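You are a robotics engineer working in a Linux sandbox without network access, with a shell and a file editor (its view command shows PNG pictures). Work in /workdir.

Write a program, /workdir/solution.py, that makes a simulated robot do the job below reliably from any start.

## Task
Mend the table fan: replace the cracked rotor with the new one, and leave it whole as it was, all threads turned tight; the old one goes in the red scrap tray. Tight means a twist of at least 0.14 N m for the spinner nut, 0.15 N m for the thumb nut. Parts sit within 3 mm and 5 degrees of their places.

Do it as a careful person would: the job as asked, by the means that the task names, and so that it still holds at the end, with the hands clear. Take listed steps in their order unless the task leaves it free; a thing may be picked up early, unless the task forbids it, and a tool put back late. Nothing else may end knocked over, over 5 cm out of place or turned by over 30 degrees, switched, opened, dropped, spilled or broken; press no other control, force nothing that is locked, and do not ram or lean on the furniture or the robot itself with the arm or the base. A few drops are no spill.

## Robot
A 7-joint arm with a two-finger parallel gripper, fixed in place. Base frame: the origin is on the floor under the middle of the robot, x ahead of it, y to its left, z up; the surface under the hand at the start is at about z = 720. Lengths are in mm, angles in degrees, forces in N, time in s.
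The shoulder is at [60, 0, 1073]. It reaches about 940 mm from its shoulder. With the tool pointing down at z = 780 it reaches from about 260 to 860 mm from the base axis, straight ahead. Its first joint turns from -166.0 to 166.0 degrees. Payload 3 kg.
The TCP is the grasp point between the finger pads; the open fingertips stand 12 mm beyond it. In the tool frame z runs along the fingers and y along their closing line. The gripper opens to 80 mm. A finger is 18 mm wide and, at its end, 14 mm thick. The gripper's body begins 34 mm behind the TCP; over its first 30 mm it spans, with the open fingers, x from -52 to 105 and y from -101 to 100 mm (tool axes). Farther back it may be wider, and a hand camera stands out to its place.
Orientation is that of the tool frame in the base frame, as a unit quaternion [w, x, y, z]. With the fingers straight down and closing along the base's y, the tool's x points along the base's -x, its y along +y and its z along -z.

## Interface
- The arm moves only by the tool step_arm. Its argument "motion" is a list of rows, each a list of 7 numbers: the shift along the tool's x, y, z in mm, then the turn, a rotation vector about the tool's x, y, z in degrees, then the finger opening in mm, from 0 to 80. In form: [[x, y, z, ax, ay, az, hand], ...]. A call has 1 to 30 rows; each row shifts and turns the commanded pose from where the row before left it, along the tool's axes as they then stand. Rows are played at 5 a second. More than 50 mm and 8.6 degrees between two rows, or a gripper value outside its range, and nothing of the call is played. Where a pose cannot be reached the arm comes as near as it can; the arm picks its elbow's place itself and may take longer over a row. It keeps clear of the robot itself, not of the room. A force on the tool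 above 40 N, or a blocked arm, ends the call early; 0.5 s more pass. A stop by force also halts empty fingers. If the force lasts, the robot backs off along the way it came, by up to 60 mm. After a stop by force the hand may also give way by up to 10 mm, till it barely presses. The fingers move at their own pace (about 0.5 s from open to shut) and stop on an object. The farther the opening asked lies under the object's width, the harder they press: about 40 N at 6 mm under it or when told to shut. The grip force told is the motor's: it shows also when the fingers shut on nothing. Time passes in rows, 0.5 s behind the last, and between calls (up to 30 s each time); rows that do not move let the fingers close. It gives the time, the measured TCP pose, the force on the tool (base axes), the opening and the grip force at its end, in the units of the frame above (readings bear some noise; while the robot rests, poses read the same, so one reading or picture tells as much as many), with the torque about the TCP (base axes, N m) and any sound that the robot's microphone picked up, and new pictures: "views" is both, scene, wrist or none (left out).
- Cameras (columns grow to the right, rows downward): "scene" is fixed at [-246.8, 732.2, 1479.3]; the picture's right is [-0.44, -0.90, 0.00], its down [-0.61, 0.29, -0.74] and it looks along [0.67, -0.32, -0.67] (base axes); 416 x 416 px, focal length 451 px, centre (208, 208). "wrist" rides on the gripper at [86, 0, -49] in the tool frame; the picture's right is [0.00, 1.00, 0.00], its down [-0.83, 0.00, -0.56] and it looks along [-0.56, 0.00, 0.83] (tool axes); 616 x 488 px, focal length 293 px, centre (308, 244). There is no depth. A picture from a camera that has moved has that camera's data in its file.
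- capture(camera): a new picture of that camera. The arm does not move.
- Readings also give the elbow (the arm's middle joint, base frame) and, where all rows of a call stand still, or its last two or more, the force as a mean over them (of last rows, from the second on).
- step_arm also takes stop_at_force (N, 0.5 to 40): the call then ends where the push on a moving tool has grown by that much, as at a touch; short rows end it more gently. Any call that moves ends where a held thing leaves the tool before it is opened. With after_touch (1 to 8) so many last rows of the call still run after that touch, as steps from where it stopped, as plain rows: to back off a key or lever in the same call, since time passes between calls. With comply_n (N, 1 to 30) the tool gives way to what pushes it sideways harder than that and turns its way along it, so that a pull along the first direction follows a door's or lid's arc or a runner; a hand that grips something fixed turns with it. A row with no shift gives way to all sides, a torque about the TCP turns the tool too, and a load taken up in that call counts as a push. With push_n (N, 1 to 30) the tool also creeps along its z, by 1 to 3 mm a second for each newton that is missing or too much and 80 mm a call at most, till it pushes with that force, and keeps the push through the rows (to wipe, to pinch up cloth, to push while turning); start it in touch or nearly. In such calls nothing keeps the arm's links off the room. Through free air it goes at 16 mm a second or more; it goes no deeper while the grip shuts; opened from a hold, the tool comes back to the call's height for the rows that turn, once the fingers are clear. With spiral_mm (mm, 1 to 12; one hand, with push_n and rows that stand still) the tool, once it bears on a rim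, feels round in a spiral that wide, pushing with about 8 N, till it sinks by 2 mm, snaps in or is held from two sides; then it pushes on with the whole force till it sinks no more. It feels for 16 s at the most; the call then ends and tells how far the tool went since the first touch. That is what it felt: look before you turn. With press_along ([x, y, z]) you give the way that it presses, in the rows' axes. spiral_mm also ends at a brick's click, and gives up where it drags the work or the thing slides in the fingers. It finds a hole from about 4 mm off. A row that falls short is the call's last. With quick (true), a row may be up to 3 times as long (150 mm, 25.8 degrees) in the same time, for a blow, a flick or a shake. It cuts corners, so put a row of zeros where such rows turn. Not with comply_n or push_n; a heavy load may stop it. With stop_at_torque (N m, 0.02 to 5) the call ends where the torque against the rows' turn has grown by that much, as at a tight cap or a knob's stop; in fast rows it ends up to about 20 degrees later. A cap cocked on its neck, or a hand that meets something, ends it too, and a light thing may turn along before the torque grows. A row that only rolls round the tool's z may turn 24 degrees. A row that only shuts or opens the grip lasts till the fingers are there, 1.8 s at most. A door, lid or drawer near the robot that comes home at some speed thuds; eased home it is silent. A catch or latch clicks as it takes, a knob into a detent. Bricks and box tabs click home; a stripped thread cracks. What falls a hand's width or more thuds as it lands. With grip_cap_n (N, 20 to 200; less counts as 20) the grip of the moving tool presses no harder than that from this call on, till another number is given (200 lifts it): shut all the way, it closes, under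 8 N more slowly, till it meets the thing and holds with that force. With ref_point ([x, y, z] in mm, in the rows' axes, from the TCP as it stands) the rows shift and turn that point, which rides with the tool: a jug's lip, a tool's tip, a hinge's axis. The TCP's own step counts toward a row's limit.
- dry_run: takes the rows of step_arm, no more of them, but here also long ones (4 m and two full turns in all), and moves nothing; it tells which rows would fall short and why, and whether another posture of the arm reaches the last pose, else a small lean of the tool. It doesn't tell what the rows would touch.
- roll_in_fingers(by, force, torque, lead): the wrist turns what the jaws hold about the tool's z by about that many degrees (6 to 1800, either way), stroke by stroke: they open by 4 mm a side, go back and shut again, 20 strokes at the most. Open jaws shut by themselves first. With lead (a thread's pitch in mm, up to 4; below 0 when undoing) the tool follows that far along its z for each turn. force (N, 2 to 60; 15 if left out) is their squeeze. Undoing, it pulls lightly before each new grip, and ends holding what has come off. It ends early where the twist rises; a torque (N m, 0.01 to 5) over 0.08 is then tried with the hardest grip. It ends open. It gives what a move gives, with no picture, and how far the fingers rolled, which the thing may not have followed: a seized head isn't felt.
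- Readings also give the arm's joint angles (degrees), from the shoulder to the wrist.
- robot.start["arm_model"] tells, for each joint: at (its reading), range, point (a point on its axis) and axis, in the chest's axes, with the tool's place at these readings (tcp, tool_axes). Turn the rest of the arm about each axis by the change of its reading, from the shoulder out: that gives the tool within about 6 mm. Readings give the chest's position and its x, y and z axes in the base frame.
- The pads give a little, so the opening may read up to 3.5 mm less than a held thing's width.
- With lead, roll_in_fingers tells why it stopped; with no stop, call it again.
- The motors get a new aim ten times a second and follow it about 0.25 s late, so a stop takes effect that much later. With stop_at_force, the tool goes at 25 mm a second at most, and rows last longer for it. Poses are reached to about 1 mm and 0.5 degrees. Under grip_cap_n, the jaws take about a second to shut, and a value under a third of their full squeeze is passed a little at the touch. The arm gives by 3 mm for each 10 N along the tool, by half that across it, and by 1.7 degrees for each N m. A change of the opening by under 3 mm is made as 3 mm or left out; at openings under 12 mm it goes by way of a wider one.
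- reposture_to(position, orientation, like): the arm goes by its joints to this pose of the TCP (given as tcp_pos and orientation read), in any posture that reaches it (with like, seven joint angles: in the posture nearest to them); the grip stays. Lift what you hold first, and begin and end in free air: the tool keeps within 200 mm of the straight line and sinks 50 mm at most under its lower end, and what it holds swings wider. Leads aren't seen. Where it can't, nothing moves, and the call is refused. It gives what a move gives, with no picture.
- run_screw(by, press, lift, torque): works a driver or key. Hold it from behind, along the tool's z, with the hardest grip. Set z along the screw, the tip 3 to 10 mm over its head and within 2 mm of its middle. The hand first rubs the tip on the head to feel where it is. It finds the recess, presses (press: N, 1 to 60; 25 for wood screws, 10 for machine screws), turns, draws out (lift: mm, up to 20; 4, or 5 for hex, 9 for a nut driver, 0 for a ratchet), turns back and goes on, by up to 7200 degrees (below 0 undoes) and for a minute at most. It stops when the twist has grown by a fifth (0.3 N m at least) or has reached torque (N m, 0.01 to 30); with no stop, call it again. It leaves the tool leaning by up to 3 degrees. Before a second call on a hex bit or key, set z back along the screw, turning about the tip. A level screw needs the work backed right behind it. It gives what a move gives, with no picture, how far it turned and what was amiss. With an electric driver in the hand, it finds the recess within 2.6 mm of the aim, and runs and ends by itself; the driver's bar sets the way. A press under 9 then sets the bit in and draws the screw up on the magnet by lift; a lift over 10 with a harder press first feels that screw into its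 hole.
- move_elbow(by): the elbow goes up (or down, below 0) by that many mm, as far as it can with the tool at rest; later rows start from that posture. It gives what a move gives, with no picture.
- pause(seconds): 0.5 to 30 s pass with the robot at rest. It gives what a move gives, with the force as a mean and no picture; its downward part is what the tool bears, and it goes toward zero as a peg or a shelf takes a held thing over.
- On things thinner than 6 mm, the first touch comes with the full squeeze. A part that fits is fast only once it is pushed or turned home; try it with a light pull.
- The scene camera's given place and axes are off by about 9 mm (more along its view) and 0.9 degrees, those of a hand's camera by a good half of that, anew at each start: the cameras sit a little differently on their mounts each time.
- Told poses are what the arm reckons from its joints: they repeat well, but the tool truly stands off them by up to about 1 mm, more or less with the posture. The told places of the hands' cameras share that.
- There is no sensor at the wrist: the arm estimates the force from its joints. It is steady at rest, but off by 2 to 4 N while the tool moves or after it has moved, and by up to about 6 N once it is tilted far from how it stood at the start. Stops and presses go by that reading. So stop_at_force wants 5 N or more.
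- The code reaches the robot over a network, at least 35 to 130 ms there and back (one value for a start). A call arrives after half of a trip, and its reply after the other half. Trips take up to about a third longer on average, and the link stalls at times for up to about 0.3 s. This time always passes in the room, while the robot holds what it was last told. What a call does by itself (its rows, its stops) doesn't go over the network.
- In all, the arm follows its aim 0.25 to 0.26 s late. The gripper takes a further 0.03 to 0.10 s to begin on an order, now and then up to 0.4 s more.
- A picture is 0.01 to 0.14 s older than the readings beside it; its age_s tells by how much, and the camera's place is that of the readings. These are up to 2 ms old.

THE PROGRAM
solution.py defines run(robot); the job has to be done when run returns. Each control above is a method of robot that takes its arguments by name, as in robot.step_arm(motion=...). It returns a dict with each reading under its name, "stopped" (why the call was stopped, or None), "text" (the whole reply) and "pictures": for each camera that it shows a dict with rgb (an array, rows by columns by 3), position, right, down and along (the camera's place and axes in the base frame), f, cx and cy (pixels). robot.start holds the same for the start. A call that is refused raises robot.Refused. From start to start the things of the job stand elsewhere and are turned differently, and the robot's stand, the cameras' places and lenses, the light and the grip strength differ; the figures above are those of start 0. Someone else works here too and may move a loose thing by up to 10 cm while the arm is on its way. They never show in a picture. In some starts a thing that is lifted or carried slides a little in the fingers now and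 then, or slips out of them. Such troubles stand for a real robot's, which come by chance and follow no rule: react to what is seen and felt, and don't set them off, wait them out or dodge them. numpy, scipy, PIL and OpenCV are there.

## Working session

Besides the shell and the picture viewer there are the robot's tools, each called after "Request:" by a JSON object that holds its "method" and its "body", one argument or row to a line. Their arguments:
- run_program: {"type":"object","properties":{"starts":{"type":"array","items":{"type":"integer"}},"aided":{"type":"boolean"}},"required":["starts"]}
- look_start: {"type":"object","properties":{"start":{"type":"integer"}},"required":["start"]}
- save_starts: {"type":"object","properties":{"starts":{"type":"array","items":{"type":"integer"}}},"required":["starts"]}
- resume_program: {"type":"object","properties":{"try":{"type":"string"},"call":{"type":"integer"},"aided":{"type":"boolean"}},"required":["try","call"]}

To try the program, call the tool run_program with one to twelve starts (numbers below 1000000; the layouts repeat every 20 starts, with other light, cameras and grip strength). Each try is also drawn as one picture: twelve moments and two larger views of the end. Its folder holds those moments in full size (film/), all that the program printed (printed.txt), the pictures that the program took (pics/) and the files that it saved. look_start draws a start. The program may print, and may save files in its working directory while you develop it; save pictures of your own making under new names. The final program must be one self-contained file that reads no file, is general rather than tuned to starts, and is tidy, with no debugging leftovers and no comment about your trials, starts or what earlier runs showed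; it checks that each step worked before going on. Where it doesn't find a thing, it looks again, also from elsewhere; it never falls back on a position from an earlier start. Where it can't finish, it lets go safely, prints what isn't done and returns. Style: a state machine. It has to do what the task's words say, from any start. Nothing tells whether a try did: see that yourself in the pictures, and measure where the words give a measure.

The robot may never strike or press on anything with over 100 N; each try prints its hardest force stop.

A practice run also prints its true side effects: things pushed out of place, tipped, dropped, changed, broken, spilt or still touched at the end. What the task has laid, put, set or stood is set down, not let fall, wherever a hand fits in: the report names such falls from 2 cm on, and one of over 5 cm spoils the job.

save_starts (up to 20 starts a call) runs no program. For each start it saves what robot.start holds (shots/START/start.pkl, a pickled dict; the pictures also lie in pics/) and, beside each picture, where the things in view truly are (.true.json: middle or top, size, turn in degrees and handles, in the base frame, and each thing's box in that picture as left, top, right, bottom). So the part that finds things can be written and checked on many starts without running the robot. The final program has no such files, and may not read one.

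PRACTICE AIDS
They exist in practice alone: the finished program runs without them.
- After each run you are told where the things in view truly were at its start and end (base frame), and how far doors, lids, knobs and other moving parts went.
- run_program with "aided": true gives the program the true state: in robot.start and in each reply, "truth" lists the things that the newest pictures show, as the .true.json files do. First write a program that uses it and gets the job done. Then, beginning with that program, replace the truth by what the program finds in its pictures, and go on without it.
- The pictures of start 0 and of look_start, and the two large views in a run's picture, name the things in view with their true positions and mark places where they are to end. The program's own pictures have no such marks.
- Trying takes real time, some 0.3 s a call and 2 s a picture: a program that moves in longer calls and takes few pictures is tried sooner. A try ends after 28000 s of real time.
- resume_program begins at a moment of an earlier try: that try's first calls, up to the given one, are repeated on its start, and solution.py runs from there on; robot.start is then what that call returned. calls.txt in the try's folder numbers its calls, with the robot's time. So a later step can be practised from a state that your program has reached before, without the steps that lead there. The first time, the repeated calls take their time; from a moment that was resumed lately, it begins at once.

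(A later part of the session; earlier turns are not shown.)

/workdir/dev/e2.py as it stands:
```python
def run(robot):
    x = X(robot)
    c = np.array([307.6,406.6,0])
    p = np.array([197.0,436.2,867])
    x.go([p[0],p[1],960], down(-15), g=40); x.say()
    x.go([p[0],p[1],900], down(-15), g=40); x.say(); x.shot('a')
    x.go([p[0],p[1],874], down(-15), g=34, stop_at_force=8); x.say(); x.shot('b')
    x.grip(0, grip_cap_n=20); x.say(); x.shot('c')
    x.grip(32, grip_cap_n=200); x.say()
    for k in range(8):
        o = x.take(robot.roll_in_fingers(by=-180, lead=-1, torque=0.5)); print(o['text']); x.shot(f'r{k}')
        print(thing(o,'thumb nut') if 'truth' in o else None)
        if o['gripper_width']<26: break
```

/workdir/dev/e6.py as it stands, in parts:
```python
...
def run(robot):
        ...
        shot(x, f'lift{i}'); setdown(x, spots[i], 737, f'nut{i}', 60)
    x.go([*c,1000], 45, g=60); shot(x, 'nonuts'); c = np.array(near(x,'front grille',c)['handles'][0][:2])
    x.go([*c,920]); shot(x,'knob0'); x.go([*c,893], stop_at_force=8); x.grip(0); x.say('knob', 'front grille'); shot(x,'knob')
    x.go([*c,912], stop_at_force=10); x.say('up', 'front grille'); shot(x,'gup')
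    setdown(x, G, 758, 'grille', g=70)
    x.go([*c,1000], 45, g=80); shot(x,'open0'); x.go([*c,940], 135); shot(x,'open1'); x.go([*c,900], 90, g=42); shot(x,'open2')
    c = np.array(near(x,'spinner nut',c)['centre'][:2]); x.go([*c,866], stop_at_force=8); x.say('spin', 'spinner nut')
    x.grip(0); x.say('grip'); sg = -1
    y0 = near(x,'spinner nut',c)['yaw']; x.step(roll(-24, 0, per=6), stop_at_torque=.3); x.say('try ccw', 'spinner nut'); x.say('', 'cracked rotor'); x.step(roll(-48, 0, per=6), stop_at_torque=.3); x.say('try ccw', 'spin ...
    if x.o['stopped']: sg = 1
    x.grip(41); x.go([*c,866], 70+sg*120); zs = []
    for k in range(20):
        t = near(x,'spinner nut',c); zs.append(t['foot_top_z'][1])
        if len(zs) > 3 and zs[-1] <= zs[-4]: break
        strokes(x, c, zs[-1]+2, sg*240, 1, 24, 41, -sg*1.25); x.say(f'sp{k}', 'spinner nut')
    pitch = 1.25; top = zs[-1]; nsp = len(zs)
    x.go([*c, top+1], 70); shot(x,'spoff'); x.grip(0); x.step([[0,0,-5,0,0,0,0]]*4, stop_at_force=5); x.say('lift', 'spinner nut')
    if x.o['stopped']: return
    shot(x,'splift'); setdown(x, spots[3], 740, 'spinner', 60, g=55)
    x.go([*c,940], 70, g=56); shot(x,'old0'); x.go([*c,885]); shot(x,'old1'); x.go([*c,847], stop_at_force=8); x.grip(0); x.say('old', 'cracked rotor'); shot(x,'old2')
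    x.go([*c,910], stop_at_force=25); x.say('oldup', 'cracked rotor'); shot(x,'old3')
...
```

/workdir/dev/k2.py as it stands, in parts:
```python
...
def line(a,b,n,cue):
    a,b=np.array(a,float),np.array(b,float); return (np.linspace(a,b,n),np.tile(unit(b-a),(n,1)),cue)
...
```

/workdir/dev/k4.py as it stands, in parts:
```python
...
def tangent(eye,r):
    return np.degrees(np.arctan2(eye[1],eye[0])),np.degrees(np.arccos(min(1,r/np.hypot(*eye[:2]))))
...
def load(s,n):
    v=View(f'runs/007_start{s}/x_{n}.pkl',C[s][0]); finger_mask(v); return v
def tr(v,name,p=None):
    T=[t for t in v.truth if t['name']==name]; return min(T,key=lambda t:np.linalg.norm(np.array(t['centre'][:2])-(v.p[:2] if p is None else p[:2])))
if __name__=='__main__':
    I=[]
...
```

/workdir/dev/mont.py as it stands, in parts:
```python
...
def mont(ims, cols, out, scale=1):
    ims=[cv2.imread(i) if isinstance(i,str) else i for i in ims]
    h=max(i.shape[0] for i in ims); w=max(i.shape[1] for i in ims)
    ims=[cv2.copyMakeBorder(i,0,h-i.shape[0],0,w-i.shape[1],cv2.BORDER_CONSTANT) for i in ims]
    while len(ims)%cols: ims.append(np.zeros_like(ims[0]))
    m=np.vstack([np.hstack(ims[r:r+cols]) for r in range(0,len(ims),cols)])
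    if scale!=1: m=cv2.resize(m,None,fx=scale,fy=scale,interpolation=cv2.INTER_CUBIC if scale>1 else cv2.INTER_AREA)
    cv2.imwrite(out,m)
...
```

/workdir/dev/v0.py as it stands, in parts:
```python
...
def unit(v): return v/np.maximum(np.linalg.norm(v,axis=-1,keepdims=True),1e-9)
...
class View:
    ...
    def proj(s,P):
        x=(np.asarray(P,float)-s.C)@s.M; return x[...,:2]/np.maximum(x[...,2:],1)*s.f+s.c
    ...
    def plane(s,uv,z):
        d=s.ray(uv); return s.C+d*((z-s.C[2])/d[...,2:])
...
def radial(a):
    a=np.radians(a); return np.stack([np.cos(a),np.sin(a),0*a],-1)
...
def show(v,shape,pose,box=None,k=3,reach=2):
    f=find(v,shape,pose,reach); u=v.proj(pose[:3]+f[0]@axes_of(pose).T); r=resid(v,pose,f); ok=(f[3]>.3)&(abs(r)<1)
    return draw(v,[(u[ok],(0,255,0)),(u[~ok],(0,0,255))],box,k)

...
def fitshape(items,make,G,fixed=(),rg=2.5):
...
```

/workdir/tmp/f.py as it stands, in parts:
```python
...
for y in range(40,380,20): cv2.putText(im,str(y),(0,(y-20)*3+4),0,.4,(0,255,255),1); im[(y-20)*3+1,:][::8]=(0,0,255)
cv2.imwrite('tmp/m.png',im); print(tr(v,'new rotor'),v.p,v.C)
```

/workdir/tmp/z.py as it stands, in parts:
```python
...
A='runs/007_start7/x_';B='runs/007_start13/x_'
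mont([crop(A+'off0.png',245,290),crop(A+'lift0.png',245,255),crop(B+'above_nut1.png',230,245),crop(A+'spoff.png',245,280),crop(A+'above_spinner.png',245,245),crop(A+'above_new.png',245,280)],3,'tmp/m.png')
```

View /workdir/tmp/m.png

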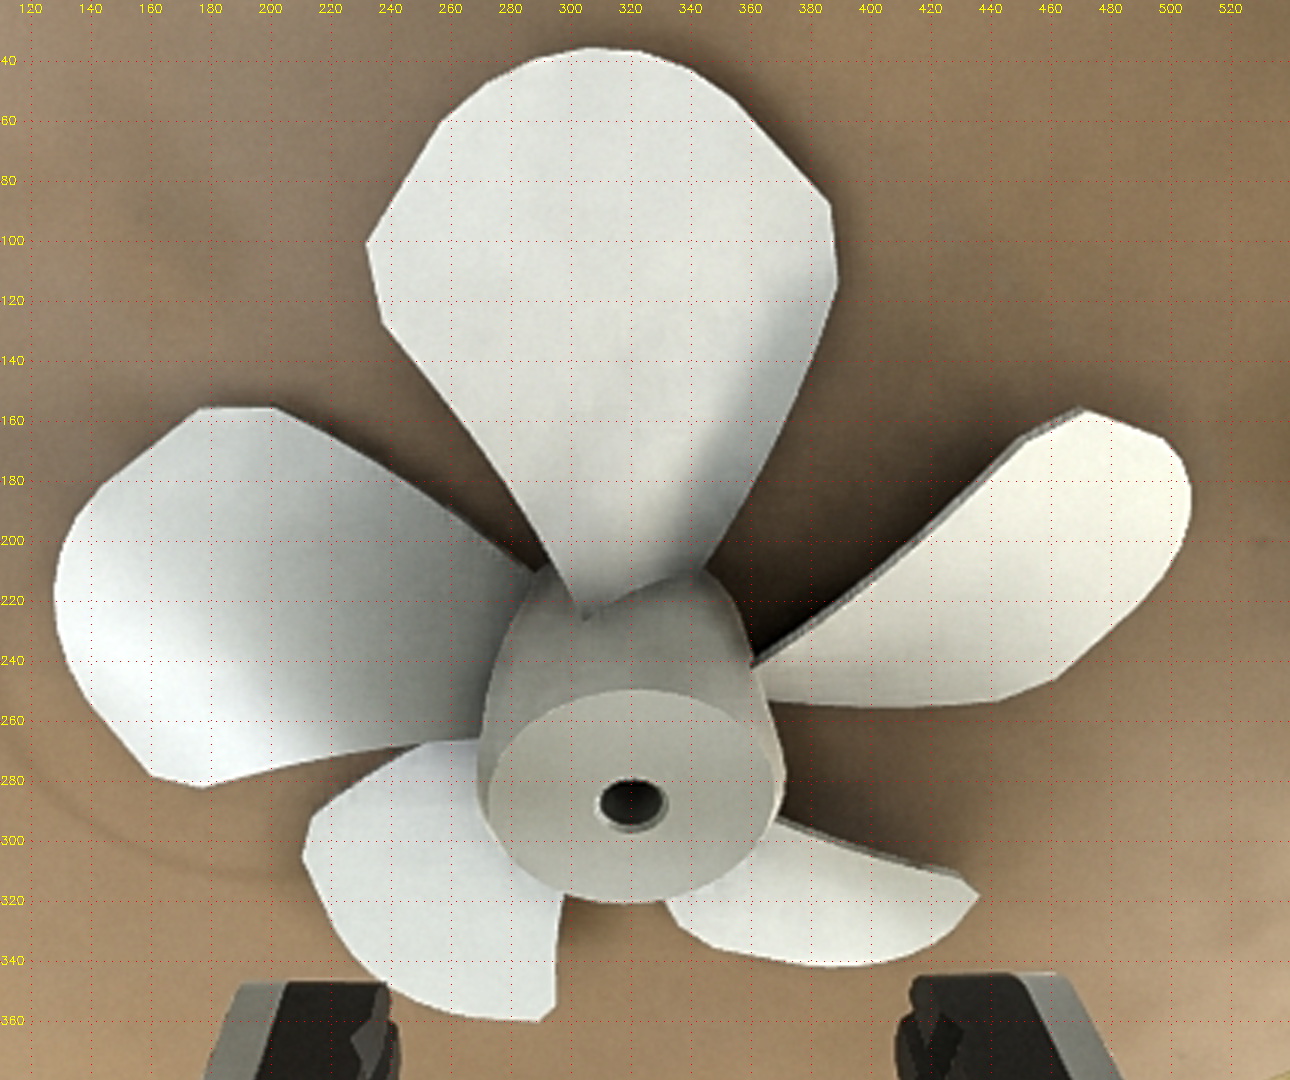

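```bash
cd /workdir; cat > dev/k5.py <<'E'
import sys; sys.path.insert(0,'dev')
from k4 import *
def turn(P,a): return P@Rot.from_euler('z',a,degrees=True).as_matrix().T
def rotor(B,cue='white'):
    O=np.array([[B[f'{c}{i}'] for c in 'xyz'] for i in range(9)])
    def shape(eye):
        P=np.concatenate([a+(b-a)*np.array([[.25],[.5],[.75]]) for a,b in zip(O,O[1:])]); T=np.repeat(unit(np.diff(O,axis=0)),3,0)
        th,h=tangent(eye,21)
        return [(turn(P,72*k),turn(T,72*k),cue) for k in range(5)]+[arc(B['rh'],B['zh'],np.arange(0,360,15.),'dark')]
    return shape
if __name__=='__main__':
    v=load(7,'new1')
    obs={0:dict(A=(237,127),B=(232,101),C=(257,60),D=(386,87),E=(389,113),F=(355,53)),1:dict(A=(177,282),B=(160,278),C=(138,251),D=(176,156),E=(201,155),F=(144,181)),-1:dict(A=(451,167),B=(472,156),C=(497,165),D=(461,246),E=(442,253),F=(492,217)),2:dict(E=(214,292),D=(210,305),A=(295,354),B=(289,360)),-2:dict(A=(430,312),B=(436,318),E=(336,328),D=(348,335))}
    N='EDFCBA'; y0=np.degrees(np.arctan2(*(v.C-v.p)[1::-1]))
    def f(x):
        V=x[2:].reshape(6,3); return np.concatenate([v.proj(np.r_[x[:2],720]+turn(V[N.index(n)],y0+72*k))-uv for k,o in obs.items() for n,uv in o.items()])
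    r=least_squares(f,np.r_[58,690,np.tile([60,0,15],6)]); V=r.x[2:].reshape(6,3); print(r.x[:2],V,np.std(r.fun))
    a=np.degrees(np.arctan2(V[:,1].sum(),V[:,0].sum())); V=turn(V,-a); print(V)
    O=np.r_[[V[0]*[.6,.6,1]],V[:3],[(V[2]+V[3])/2+[4,0,0]],V[3:],[V[5]*[.6,.6,1]]]
    B={f'{c}{i}':O[i,j] for i in range(9) for j,c in enumerate('xyz')}; B.update(rh=4.3,zh=37.3)
    I=[]
    for s in (7,13):
        for n in ['new0','new1','new2']:
            v=load(s,n); t=tr(v,'new rotor'); c=t['handles'][0][:2]
            if s==7: off=y0+a-t['yaw']
            I.append([v,fit([v],rotor(B),np.r_[c,720,0,0,t['yaw']+off],[3,3,0,0,0,3],(6,4,2))[0]])
    print('off',off)
    for it in range(4):
        B=fitshape(I,rotor,B,rg=5-it)
        for i in I: i[1],*z=fit([i[0]],rotor(B),i[1],[3,3,0,0,0,1],(3,2)); it==3 and print(i[0].name,i[1],*z)
    print(np.array([[B[f'{c}{i}'] for c in 'xyz'] for i in range(9)]).round(1).tolist(),B['rh'],B['zh']); pickle.dump(B,open('tmp/B.pkl','wb'))
    ims=[show(I[k][0],rotor(B),I[k][1],k=1) for k in (1,5)]
    for s in (7,13):
        for n in ['above_new','above2_new']:
            v=load(s,n); t=tr(v,'new rotor'); p,*z=fit([v],rotor(B),np.r_[t['handles'][0][:2],t['foot_top_z'][0],0,0,t['yaw']+off],[3,3,3,3,3,3],(12,8,4,2)); print(n,p,*z,v.p,t['tilt'])
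    CUES['yellow']=(.7,.3,-1)
    for s in (7,13):
        for n in ['old0','old1','old2','old3','put_old']:
            v=load(s,n); t=tr(v,'cracked rotor'); p,*z=fit([v],rotor(B,'yellow'),np.r_[t['handles'][0][:2],t['foot_top_z'][0],0,0,t['yaw']+off],[3,3,3,3,3,3],(12,8,4,2)); print(n,p,*z,v.p,t['tilt'],t['foot_top_z'])
            if s==7 and n in('old3','put_old'): ims.append(show(v,rotor(B,'yellow'),p,k=1))
    mont(ims,2,'tmp/m.png')
E
time python3 dev/k5.py
```

```text
[ 57.86 696.23] [[ 63.58 -35.54  -6.79]
 [ 73.92 -33.34  -5.29]
 [ 87.55 -19.37  -1.64]
 [ 88.28  15.19   7.5 ]
 [ 76.76  25.9   12.32]
 [ 68.03  25.63  13.62]] 0.7985055552587178
[[ 65.18 -32.52  -6.79]
 [ 75.4  -29.83  -5.29]
 [ 88.36 -15.24  -1.64]
 [ 87.47  19.32   7.5 ]
 [ 75.46  29.47  12.32]
 [ 66.75  28.79  13.62]]
off 82.21310746733063
x_new0.pkl [ 57.75 690.64 720.     0.     0.   -88.37] 0.87 0.33
x_new1.pkl [ 58.5  688.93 720.     0.     0.   -85.89] 0.32 0.3
x_new2.pkl [ 58.17 689.68 720.     0.     0.   -88.46] 0.26 0.28
x_new0.pkl [195.71 595.28 720.     0.     0.    31.11] 0.92 0.27
x_new1.pkl [195.62 595.57 720.     0.     0.    31.36] 0.28 1.09
x_new2.pkl [196.25 594.91 720.     0.     0.    33.4 ] 0.32 0.19
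[[37.7, -22.1, -3.3], [62.5, -31.0, -0.5], [72.9, -26.8, 0.4], [83.8, -14.0, 4.5], [88.2, 0.4, 11.1], [85.1, 15.1, 14.0], [73.3, 26.8, 18.4], [65.8, 29.5, 19.6], [41.2, 14.6, 19.7]] 4.25 37.2
above_new [306.72 408.48 878.2    1.07  -0.49 251.97] 0.32 0.61 [306.03 407.61 917.38] 0
above2_new [306.59 408.41 866.16   1.1   -0.48 252.08] 0.31 0.65 [305.88 407.53 905.38] 0
above_new [414.06 369.34 879.11   0.21  -0.22  11.26] 0.38 0.76 [413.98 367.71 917.12] 0
above2_new [413.87 369.55 867.13   0.24  -0.49  11.1 ] 0.38 0.53 [413.91 367.9  905.21] 0
old0 [306.96 407.82 808.86   0.16   0.14  36.82] 0.7 0.47 [306.17 407.01 939.55] 0 [808.0, 846.0]
old1 [306.61 407.73 809.39   0.23   0.14  36.81] 0.55 0.63 [305.   407.63 884.06] 0 [808.0, 846.0]
old2 [306.28 407.78 809.63   0.08  -0.22  37.67] 0.4 0.55 [305.97 407.62 846.77] 0 [808.0, 846.0]
old3 [305.42 407.62 871.81  -0.02  -0.46  37.92] 0.38 0.58 [305.16 407.43 909.42] 0 [871.0, 909.0]
put_old [494.02 199.44 724.04   0.92  -1.   -12.14] 0.63 0.4 [493.35 199.2  833.57] 0 [724.0, 762.0]
old0 [414.08 370.63 808.78   0.05   0.31  37.21] 0.69 0.44 [412.89 370.65 940.05] 0 [808.0, 846.0]
old1 [414.1  370.76 809.5    0.1    0.34  37.18] 0.54 0.71 [414.17 370.85 885.14] 0 [808.0, 846.0]
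old2 [414.29 370.71 810.     0.87   0.3   37.49] 0.39 0.72 [414.26 370.1  847.26] 0 [808.0, 846.0]
old3 [413.77 371.58 872.76   0.94   0.08  37.78] 0.35 0.87 [413.84 370.7  910.37] 0 [871.0, 909.0]
put_old [577.18 160.3  723.8    0.92  -0.73 -12.7 ] 0.69 0.48 [575.37 156.44 833.45] 0 [724.0, 762.0]
real	0m5.882s
user	0m7.672s
sys	0m0.201s
```

View /workdir/tmp/m.png

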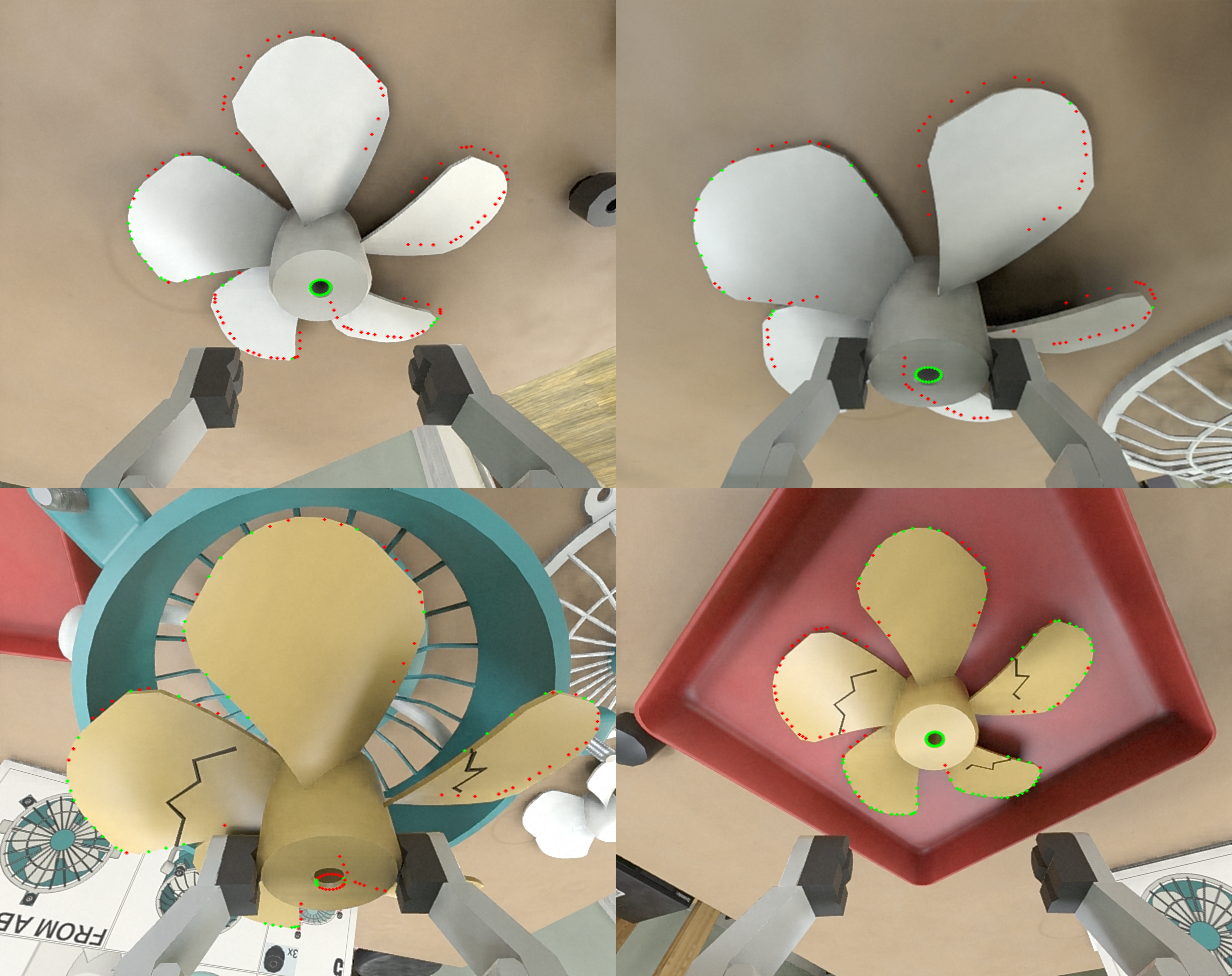

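```bash
cd /workdir; python3 - <<'E'
s=open('dev/k5.py').read()
s=s.replace("v.proj(np.r_[x[:2],720]+turn","v.proj(np.r_[v.plane(np.array([320.,287.2]),757.3)[:2],720]+turn").replace("V[0]*[.6,.6,1]","V[0]*[.65,.6,1]").replace("V[5]*[.6,.6,1]","V[5]*[.65,.55,1]").replace("range(4):\n        B=fitshape(I,rotor,B,rg=5-it)","range(8):\n        B=fitshape(I,rotor,B,rg=max(2,7-it),fixed=('zh',))").replace("it==3","it==7").replace("[3,3,0,0,0,3],(6,4,2)","[.5,.5,0,0,0,1],(6,4)")
open('dev/k5.py','w').write(s)
E
python3 dev/k5.py
```

```text
[  58.  7073.1] [[ 58.43 -32.66   4.11]
 [ 67.93 -30.63   5.49]
 [ 80.45 -17.8    8.84]
 [ 81.12  13.96  17.24]
 [ 70.53  23.8   21.67]
 [ 62.51  23.55  22.86]] 0.7984025467720469
[[ 59.9  -29.88   4.11]
 [ 69.29 -27.41   5.49]
 [ 81.2  -14.     8.84]
 [ 80.37  17.76  17.24]
 [ 69.34  27.08  21.67]
 [ 61.33  26.46  22.86]]
off 82.21382525851855
x_new0.pkl [ 57.79 689.7  720.     0.     0.   -87.98] 1.0 0.19
x_new1.pkl [ 58.52 689.09 720.     0.     0.   -87.98] 0.94 0.34
x_new2.pkl [ 58.23 689.92 720.     0.     0.   -87.96] 0.85 0.36
x_new0.pkl [195.79 594.3  720.     0.     0.    31.45] 1.0 0.3
x_new1.pkl [195.58 594.67 720.     0.     0.    31.4 ] 0.98 0.25
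x_new2.pkl [196.32 594.94 720.     0.     0.    31.29] 0.9 0.26
[[36.3, -22.6, 4.1], [59.2, -30.2, 4.0], [69.8, -27.3, 5.4], [84.1, -10.8, 10.0], [87.2, 2.5, 13.2], [83.2, 16.0, 16.9], [69.7, 27.5, 21.5], [62.2, 26.9, 22.9], [40.5, 13.5, 23.0]] 4.24 37.3
above_new [306.27 406.94 876.35  -0.02  -0.31 251.94] 0.86 0.28 [306.03 407.61 917.38] 0
above2_new [306.13 406.86 864.36  -0.02  -0.32 251.97] 0.88 0.3 [305.88 407.53 905.38] 0
above_new [413.82 368.19 877.86   0.14   0.11  11.52] 0.84 0.32 [413.98 367.71 917.12] 0
above2_new [413.74 368.38 865.95   0.18   0.19  11.47] 0.85 0.32 [413.91 367.9  905.21] 0
old0 [306.41 406.38 808.39   0.47  -0.22  37.22] 0.85 0.3 [306.17 407.01 939.55] 0 [808.0, 846.0]
old1 [306.09 406.51 808.15   0.2   -0.25  37.21] 0.69 0.27 [305.   407.63 884.06] 0 [808.0, 846.0]
old2 [305.98 406.56 808.12   0.17  -0.2   37.88] 0.59 0.22 [305.97 407.62 846.77] 0 [808.0, 846.0]
old3 [305.15 406.28 870.64   0.17  -0.11  37.88] 0.77 0.29 [305.16 407.43 909.42] 0 [871.0, 909.0]
put_old [493.02 198.74 724.53   0.14  -0.28 -11.36] 0.91 0.22 [493.35 199.2  833.57] 0 [724.0, 762.0]
old0 [413.41 369.08 808.53   0.43  -0.07  37.62] 0.85 0.33 [412.89 370.65 940.05] 0 [808.0, 846.0]
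old1 [413.49 369.43 808.25  -0.02  -0.05  37.55] 0.7 0.29 [414.17 370.85 885.14] 0 [808.0, 846.0]
old2 [413.65 369.39 808.02  -0.1    0.    37.72] 0.57 0.24 [414.26 370.1  847.26] 0 [808.0, 846.0]
old3 [413.26 369.93 870.9   -0.13   0.07  37.62] 0.77 0.27 [413.84 370.7  910.37] 0 [871.0, 909.0]
put_old [575.97 159.62 724.43   0.11   0.01 -11.9 ] 0.91 0.15 [575.37 156.44 833.45] 0 [724.0, 762.0]
```

```bash
cd /workdir; cat > dev/k6.py <<'E'
import sys; sys.path.insert(0,'dev')
from k5 import *
H0=dict(ro=100.29,ri=95.27,lw=7.,zt=-2.,zb=-8.,rr=2.,le=120.5)
def housing(H):
    def shape(eye):
        a=np.arange(0,360,3.); a=a[abs((a+60)%120-60)>9]; e=radial(a); seen=((eye-100*e)*e).sum(1)>0
        out=[arc(H['ro'],0,a[~seen],'teal'),arc(H['ro'],0,a[seen],'light'),arc(H['ri'],0,np.arange(0,360,3.),'light',-1)]
        for e in radial(np.arange(3)*120.):
            t=np.cross(UP,e)
            for s in (1,-1):
                seen=s*eye@t>9; r0=104 if not seen else 109
                P,T,c=line(*[e*r+s*t*H['lw']+UP*H['zb' if seen else 'zt'] for r in (r0,118)][::-s],12,'teal'); out.append((P+H['rr']*unit(np.cross(T,eye-P)),T,c))
        return out
    return shape
def tray(S):
    def shape(eye):
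        out=[]
        for e in radial(np.arange(4)*90.):
            t=np.cross(UP,e); seen=eye@e>110+(eye[2]-35)*.05; h,z=(S['hb'],S['zb']) if seen else (S['ht'],S['zt'])
            out.append(line(e*h-t*90+UP*z,e*h+t*90+UP*z,20,'red'))
        return out
    return shape
if __name__=='__main__':
    I=[]
    for s in (7,13):
        for n in ['open0','open1','open2','old0','old1','shaft0','shaft1','shaft2','shaft3','newon','spon']:
            v=load(s,n); I.append([v,fit([v],housing(H0),np.r_[v.p[:2],855,0,0,46],[3,3,.5,.2,.2,2],(6,4,2))[0],s])
    H=H0
    for it in range(5):
        H=fitshape([i[:2] for i in I],housing,H,rg=3,fixed=('zt',)); print(H)
        for i in I: i[1],*z=fit([i[0]],housing(H),i[1],[3,3,.5,.2,.2,1],(3,2)); it==4 and print(i[2],i[0].name,i[1],*z)
    ims=[show(I[k][0],housing(H),I[k][1],k=1) for k in (1,7)]
    S=dict(hb=110.,zb=0.,ht=110.,zt=35.); J=[]
    for s in (7,13):
        for n in ['put_old','over_old','pre1','cal0','cal2','cal3']:
            v=load(s,n)
            try: t=tr(v,'fan scrap')
            except: continue
            J.append([v,np.r_[t['top'][:2],720,0,0,t['yaw']]])
    for it in range(3): S=fitshape(J,tray,S,rg=6-it); print(S)
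    for v,p in J: print(v.name,p,*fit([v],tray(S),p,[5,5,0,0,0,3],(8,4,2)))
    ims+=[show(J[k][0],tray(S),J[k][1],k=1) for k in (1,2)]
    mont(ims,2,'tmp/m.png')
E
time python3 dev/k6.py
```

```text
{'ro': 100.29, 'ri': 95.27, 'lw': 7.41, 'zt': -2.0, 'zb': -7.73, 'rr': 1.7, 'le': 120.5}
{'ro': 100.29, 'ri': 95.27, 'lw': 7.73, 'zt': -2.0, 'zb': -7.59, 'rr': 1.45, 'le': 120.5}
{'ro': 100.29, 'ri': 95.27, 'lw': 7.93, 'zt': -2.0, 'zb': -7.52, 'rr': 1.29, 'le': 120.5}
{'ro': 100.29, 'ri': 95.27, 'lw': 8.06, 'zt': -2.0, 'zb': -7.48, 'rr': 1.19, 'le': 120.5}
{'ro': 100.29, 'ri': 95.27, 'lw': 8.15, 'zt': -2.0, 'zb': -7.46, 'rr': 1.12, 'le': 120.5}
7 x_open0.pkl [306.89 406.57 855.69  -0.11  -0.15  45.28] 0.88 0.09
7 x_open1.pkl [307.   406.81 855.05  -0.08  -0.13  45.16] 0.9 0.1
7 x_open2.pkl [306.65 406.55 854.84  -0.03  -0.11  45.19] 0.85 0.15
7 x_old0.pkl [306.69 406.39 855.24  -0.09  -0.02  46.5 ] 0.9 0.13
7 x_old1.pkl [306.33 406.48 854.88  -0.02  -0.08  46.4 ] 0.94 0.15
7 x_shaft0.pkl [306.37 406.84 855.61  -0.13  -0.    46.49] 0.87 0.1
7 x_shaft1.pkl [306.68 406.75 854.99  -0.08  -0.12  45.12] 0.91 0.11
7 x_shaft2.pkl [306.29 406.58 855.03  -0.04  -0.06  46.6 ] 0.89 0.14
7 x_shaft3.pkl [306.94 407.18 854.75  -0.09  -0.14  46.52] 0.89 0.15
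7 x_newon.pkl [306.23 406.63 854.79  -0.1   -0.05  46.48] 0.96 0.15
7 x_spon.pkl [306.43 406.69 854.87  -0.06  -0.15  45.08] 0.89 0.15
13 x_open0.pkl [413.47 369.03 855.33  -0.2    0.18  45.43] 0.88 0.1
13 x_open1.pkl [413.87 369.15 854.85  -0.23   0.    45.4 ] 0.89 0.1
13 x_open2.pkl [413.85 369.   854.76  -0.23   0.08  45.33] 0.94 0.13
13 x_old0.pkl [413.48 369.09 855.15  -0.24   0.13  45.47] 0.91 0.12
13 x_old1.pkl [413.54 369.34 854.81  -0.24   0.11  46.82] 0.92 0.16
13 x_shaft0.pkl [413.15 369.01 855.24  -0.23   0.24  45.51] 0.87 0.09
13 x_shaft1.pkl [413.92 368.86 854.98  -0.19  -0.04  45.47] 0.89 0.1
13 x_shaft2.pkl [413.54 369.33 854.71  -0.21   0.05  45.39] 0.8 0.15
13 x_shaft3.pkl [414.   369.39 854.7   -0.19  -0.06  45.39] 0.85 0.14
13 x_newon.pkl [413.57 369.12 854.69  -0.23   0.08  45.35] 0.84 0.14
13 x_spon.pkl [413.3  369.43 854.86  -0.14   0.17  45.54] 0.9 0.17
{'hb': 110.0, 'zb': 0.0, 'ht': 110.0, 'zt': 35.0}
{'hb': 110.0, 'zb': 0.0, 'ht': 110.0, 'zt': 35.0}
{'hb': 110.0, 'zb': 0.0, 'ht': 110.0, 'zt': 35.0}Traceback (most recent call last):
  File "/workdir/dev/k6.py", line 42, in <module>
    ims+=[show(J[k][0],tray(S),J[k][1],k=1) for k in (1,2)]
               ~^^^
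IndexError: list index out of range

real	0m10.085s
user	0m9.875s
sys	0m0.249s
```

View /workdir/tmp/m.png

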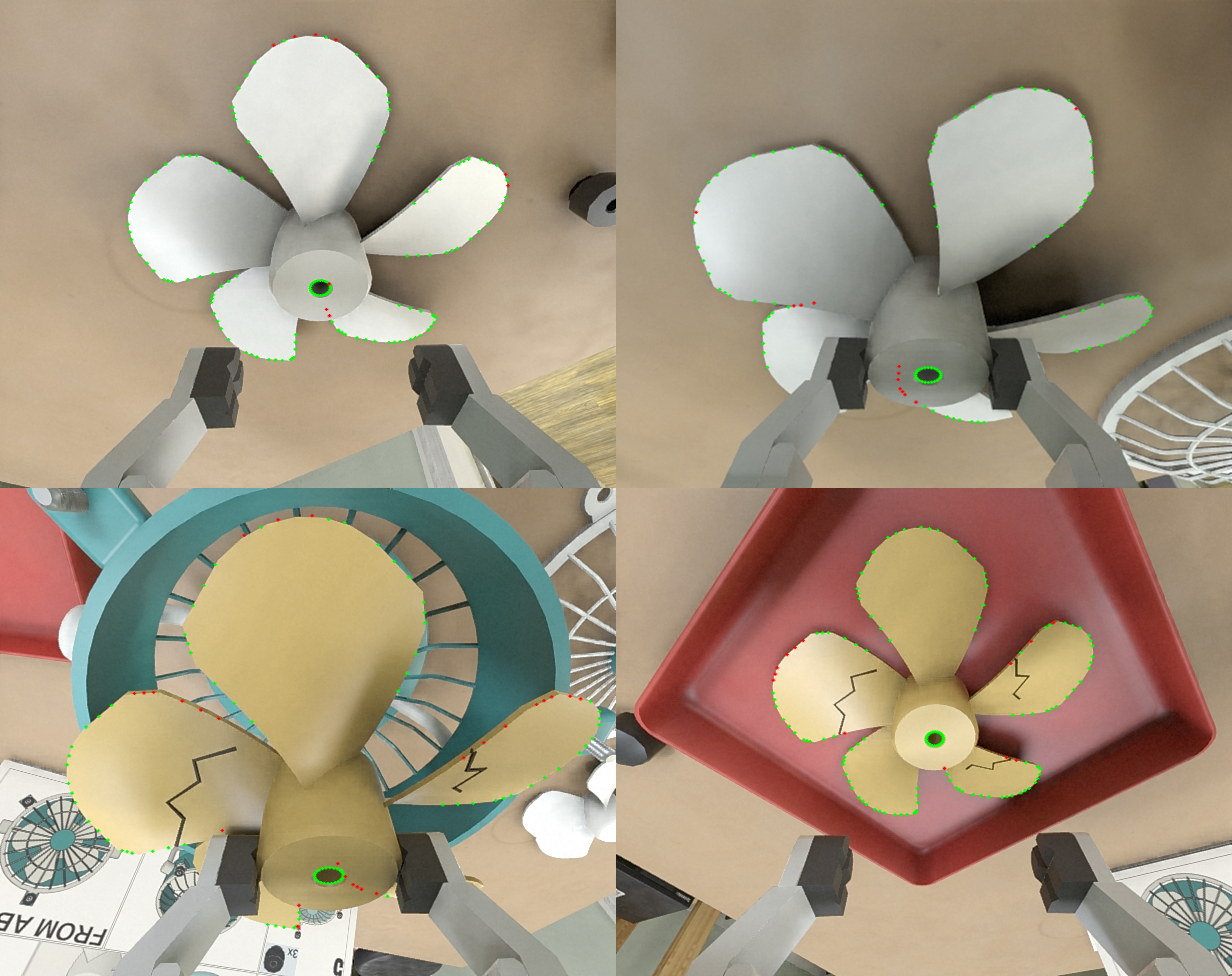

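```bash
cd /workdir; cat > tmp/f.py <<'E'
import sys; sys.path.insert(0,'dev')
from k6 import *
ims=[]
for s,n in [(13,'shaft0'),(13,'shaft1'),(13,'shaft2')]:
    v=load(s,n); p=fit([v],housing(H0),np.r_[v.p[:2],855,0,0,46],[3,3,.5,.2,.2,0],(6,4,2))[0]
    for a in (0,120,240):
        u=v.proj(p[:3]+radial(np.array(46.+a))*112).astype(int); h=28 if n=='shaft0' else 42
        if h<u[0]<616-h and h<u[1]<488-h: ims.append(cv2.resize(show(v,housing(H0),p,(u[0]-h,u[1]-h,u[0]+h,u[1]+h),k=6,reach=4),(340,340)))
mont(ims,3,'tmp/m.png')
E
python3 tmp/f.py
```

```text
(no output)
```

View /workdir/tmp/m.png

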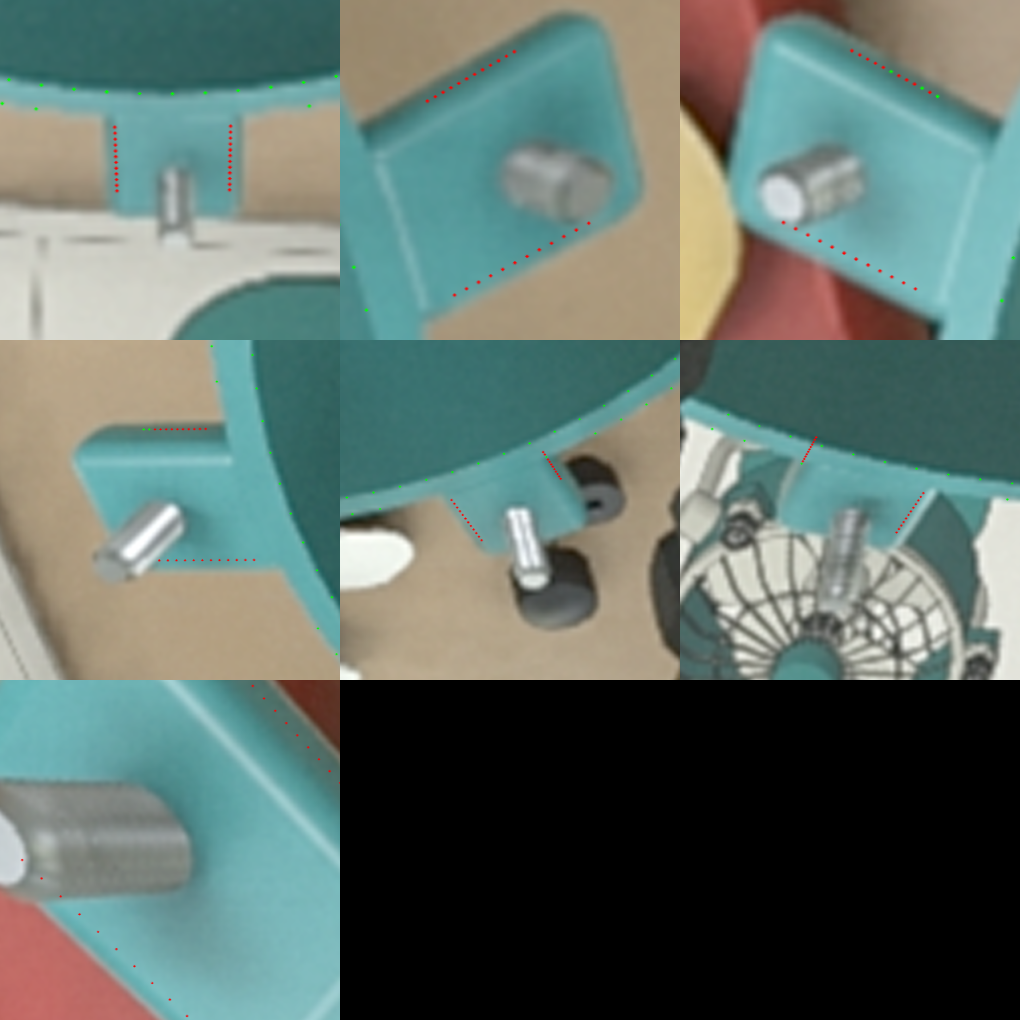

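```bash
cd /workdir; python3 - <<'E'
s=open('dev/k6.py').read()
s=s.replace("lw=7.,zt=-2.,zb=-8.,rr=2.,le=120.5","lw=8.5,zt=-2.,zb=-7.,rr=2.,rs=3.,R=114.1")
s=s.replace("            t=np.cross(UP,e)\n            for s in (1,-1):\n                seen=s*eye","            t=np.cross(UP,e); th,h=tangent(eye-e*114.1,3); out.append(arc(H['rs'],0,th+np.linspace(-80,80,7),'teal',-1,e*H['R']))\n            for s in (1,-1):\n                seen=s*eye")
s=s.replace("(r0,118)","(r0,115)").replace("""try: t=tr(v,'fan scrap')
            except: continue""","t=[t for t in v.truth if t['name']=='fan scrap'][0]").replace("'cal0','cal2','cal3'","'cal0','cal3'").replace("""t=[t for t in v.truth if t['name']=='fan scrap'][0]""","""t=[t for t in load(s,'put_old').truth if t['name']=='fan scrap'][0]""")
open('dev/k6.py','w').write(s)
E
python3 dev/k6.py
```

```text
{'ro': 100.29, 'ri': 95.27, 'lw': 8.77, 'zt': -2.0, 'zb': -7.18, 'rr': 1.77, 'rs': 2.72, 'R': 113.38}
{'ro': 100.29, 'ri': 95.27, 'lw': 8.94, 'zt': -2.0, 'zb': -7.3, 'rr': 1.62, 'rs': 2.77, 'R': 113.35}
{'ro': 100.29, 'ri': 95.27, 'lw': 9.05, 'zt': -2.0, 'zb': -7.38, 'rr': 1.51, 'rs': 2.78, 'R': 113.35}
{'ro': 100.29, 'ri': 95.27, 'lw': 9.11, 'zt': -2.0, 'zb': -7.44, 'rr': 1.44, 'rs': 2.79, 'R': 113.35}
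{'ro': 100.29, 'ri': 95.27, 'lw': 9.15, 'zt': -2.0, 'zb': -7.48, 'rr': 1.4, 'rs': 2.8, 'R': 113.35}
7 x_open0.pkl [306.9  406.58 855.73  -0.14  -0.13  45.92] 0.99 0.1
7 x_open1.pkl [307.   406.82 855.06  -0.07  -0.13  45.83] 0.96 0.1
7 x_open2.pkl [306.66 406.54 854.86  -0.01  -0.11  45.95] 0.9 0.15
7 x_old0.pkl [306.6  406.42 855.23  -0.09  -0.11  45.8 ] 0.98 0.15
7 x_old1.pkl [306.35 406.47 854.87  -0.03  -0.07  45.79] 0.97 0.15
7 x_shaft0.pkl [306.37 406.82 855.55  -0.06  -0.03  45.84] 1.0 0.13
7 x_shaft1.pkl [306.67 406.79 855.01  -0.08  -0.12  45.8 ] 0.96 0.09
7 x_shaft2.pkl [306.29 406.58 855.04  -0.04  -0.07  45.92] 0.95 0.14
7 x_shaft3.pkl [306.98 407.15 854.74  -0.06  -0.12  45.79] 1.0 0.16
7 x_newon.pkl [306.21 406.6  854.78  -0.05  -0.07  45.82] 0.99 0.16
7 x_spon.pkl [306.45 406.7  854.89  -0.08  -0.13  45.83] 0.92 0.12
13 x_open0.pkl [413.45 369.06 855.38  -0.28   0.17  46.1 ] 1.0 0.12
13 x_open1.pkl [413.87 369.16 854.85  -0.23  -0.01  46.05] 0.99 0.12
13 x_open2.pkl [413.86 369.01 854.76  -0.23   0.09  46.07] 0.99 0.12
13 x_old0.pkl [413.46 369.1  855.15  -0.25   0.11  46.16] 1.0 0.15
13 x_old1.pkl [413.52 369.35 854.81  -0.24   0.09  46.12] 1.0 0.18
13 x_shaft0.pkl [413.19 369.01 855.31  -0.27   0.27  46.15] 1.0 0.11
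13 x_shaft1.pkl [413.93 368.86 854.97  -0.18  -0.04  46.11] 1.0 0.12
13 x_shaft2.pkl [413.56 369.33 854.73  -0.22   0.07  46.08] 0.95 0.18
13 x_shaft3.pkl [414.03 369.4  854.67  -0.19  -0.03  46.1 ] 0.97 0.15
13 x_newon.pkl [413.57 369.11 854.69  -0.24   0.08  46.08] 1.0 0.19
13 x_spon.pkl [413.28 369.45 854.85  -0.16   0.14  46.2 ] 0.96 0.13
{'hb': 107.98, 'zb': 1.11, 'ht': 110.51, 'zt': 33.53}
{'hb': 107.92, 'zb': 1.53, 'ht': 110.51, 'zt': 33.5}
{'hb': 107.94, 'zb': 1.7, 'ht': 110.51, 'zt': 33.49}
x_put_old.pkl [494. 200. 720.   0.   0. -28.] [494.54 200.31 720.     0.     0.   -28.36] 1.0 0.11
x_over_old.pkl [494. 200. 720.   0.   0. -28.] [495.2  200.8  720.     0.     0.   -28.37] 1.0 0.15
x_pre1.pkl [494. 200. 720.   0.   0. -28.] [493.97 200.01 720.     0.     0.   -28.17] 0.9 0.14
x_cal0.pkl [494. 200. 720.   0.   0. -28.] [495.79 200.22 720.     0.     0.   -28.34] 0.73 0.2
x_cal3.pkl [494. 200. 720.   0.   0. -28.] [495.4  199.52 720.     0.     0.   -28.55] 0.51 0.14
x_put_old.pkl [576. 157. 720.   0.   0. -45.] [575.76 157.2  720.     0.     0.   -45.45] 0.84 0.48
x_over_old.pkl [576. 157. 720.   0.   0. -45.] [575.91 157.17 720.     0.     0.   -45.33] 0.95 0.17
x_pre1.pkl [576. 157. 720.   0.   0. -45.] [575.83 153.69 720.     0.     0.   -45.46] 0.93 0.18
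x_cal0.pkl [576. 157. 720.   0.   0. -45.] [573.29 157.54 720.     0.     0.   -45.42] 0.7 0.27
x_cal3.pkl [576. 157. 720.   0.   0. -45.] [574.72 157.48 720.     0.     0.   -45.58] 0.57 0.15
```

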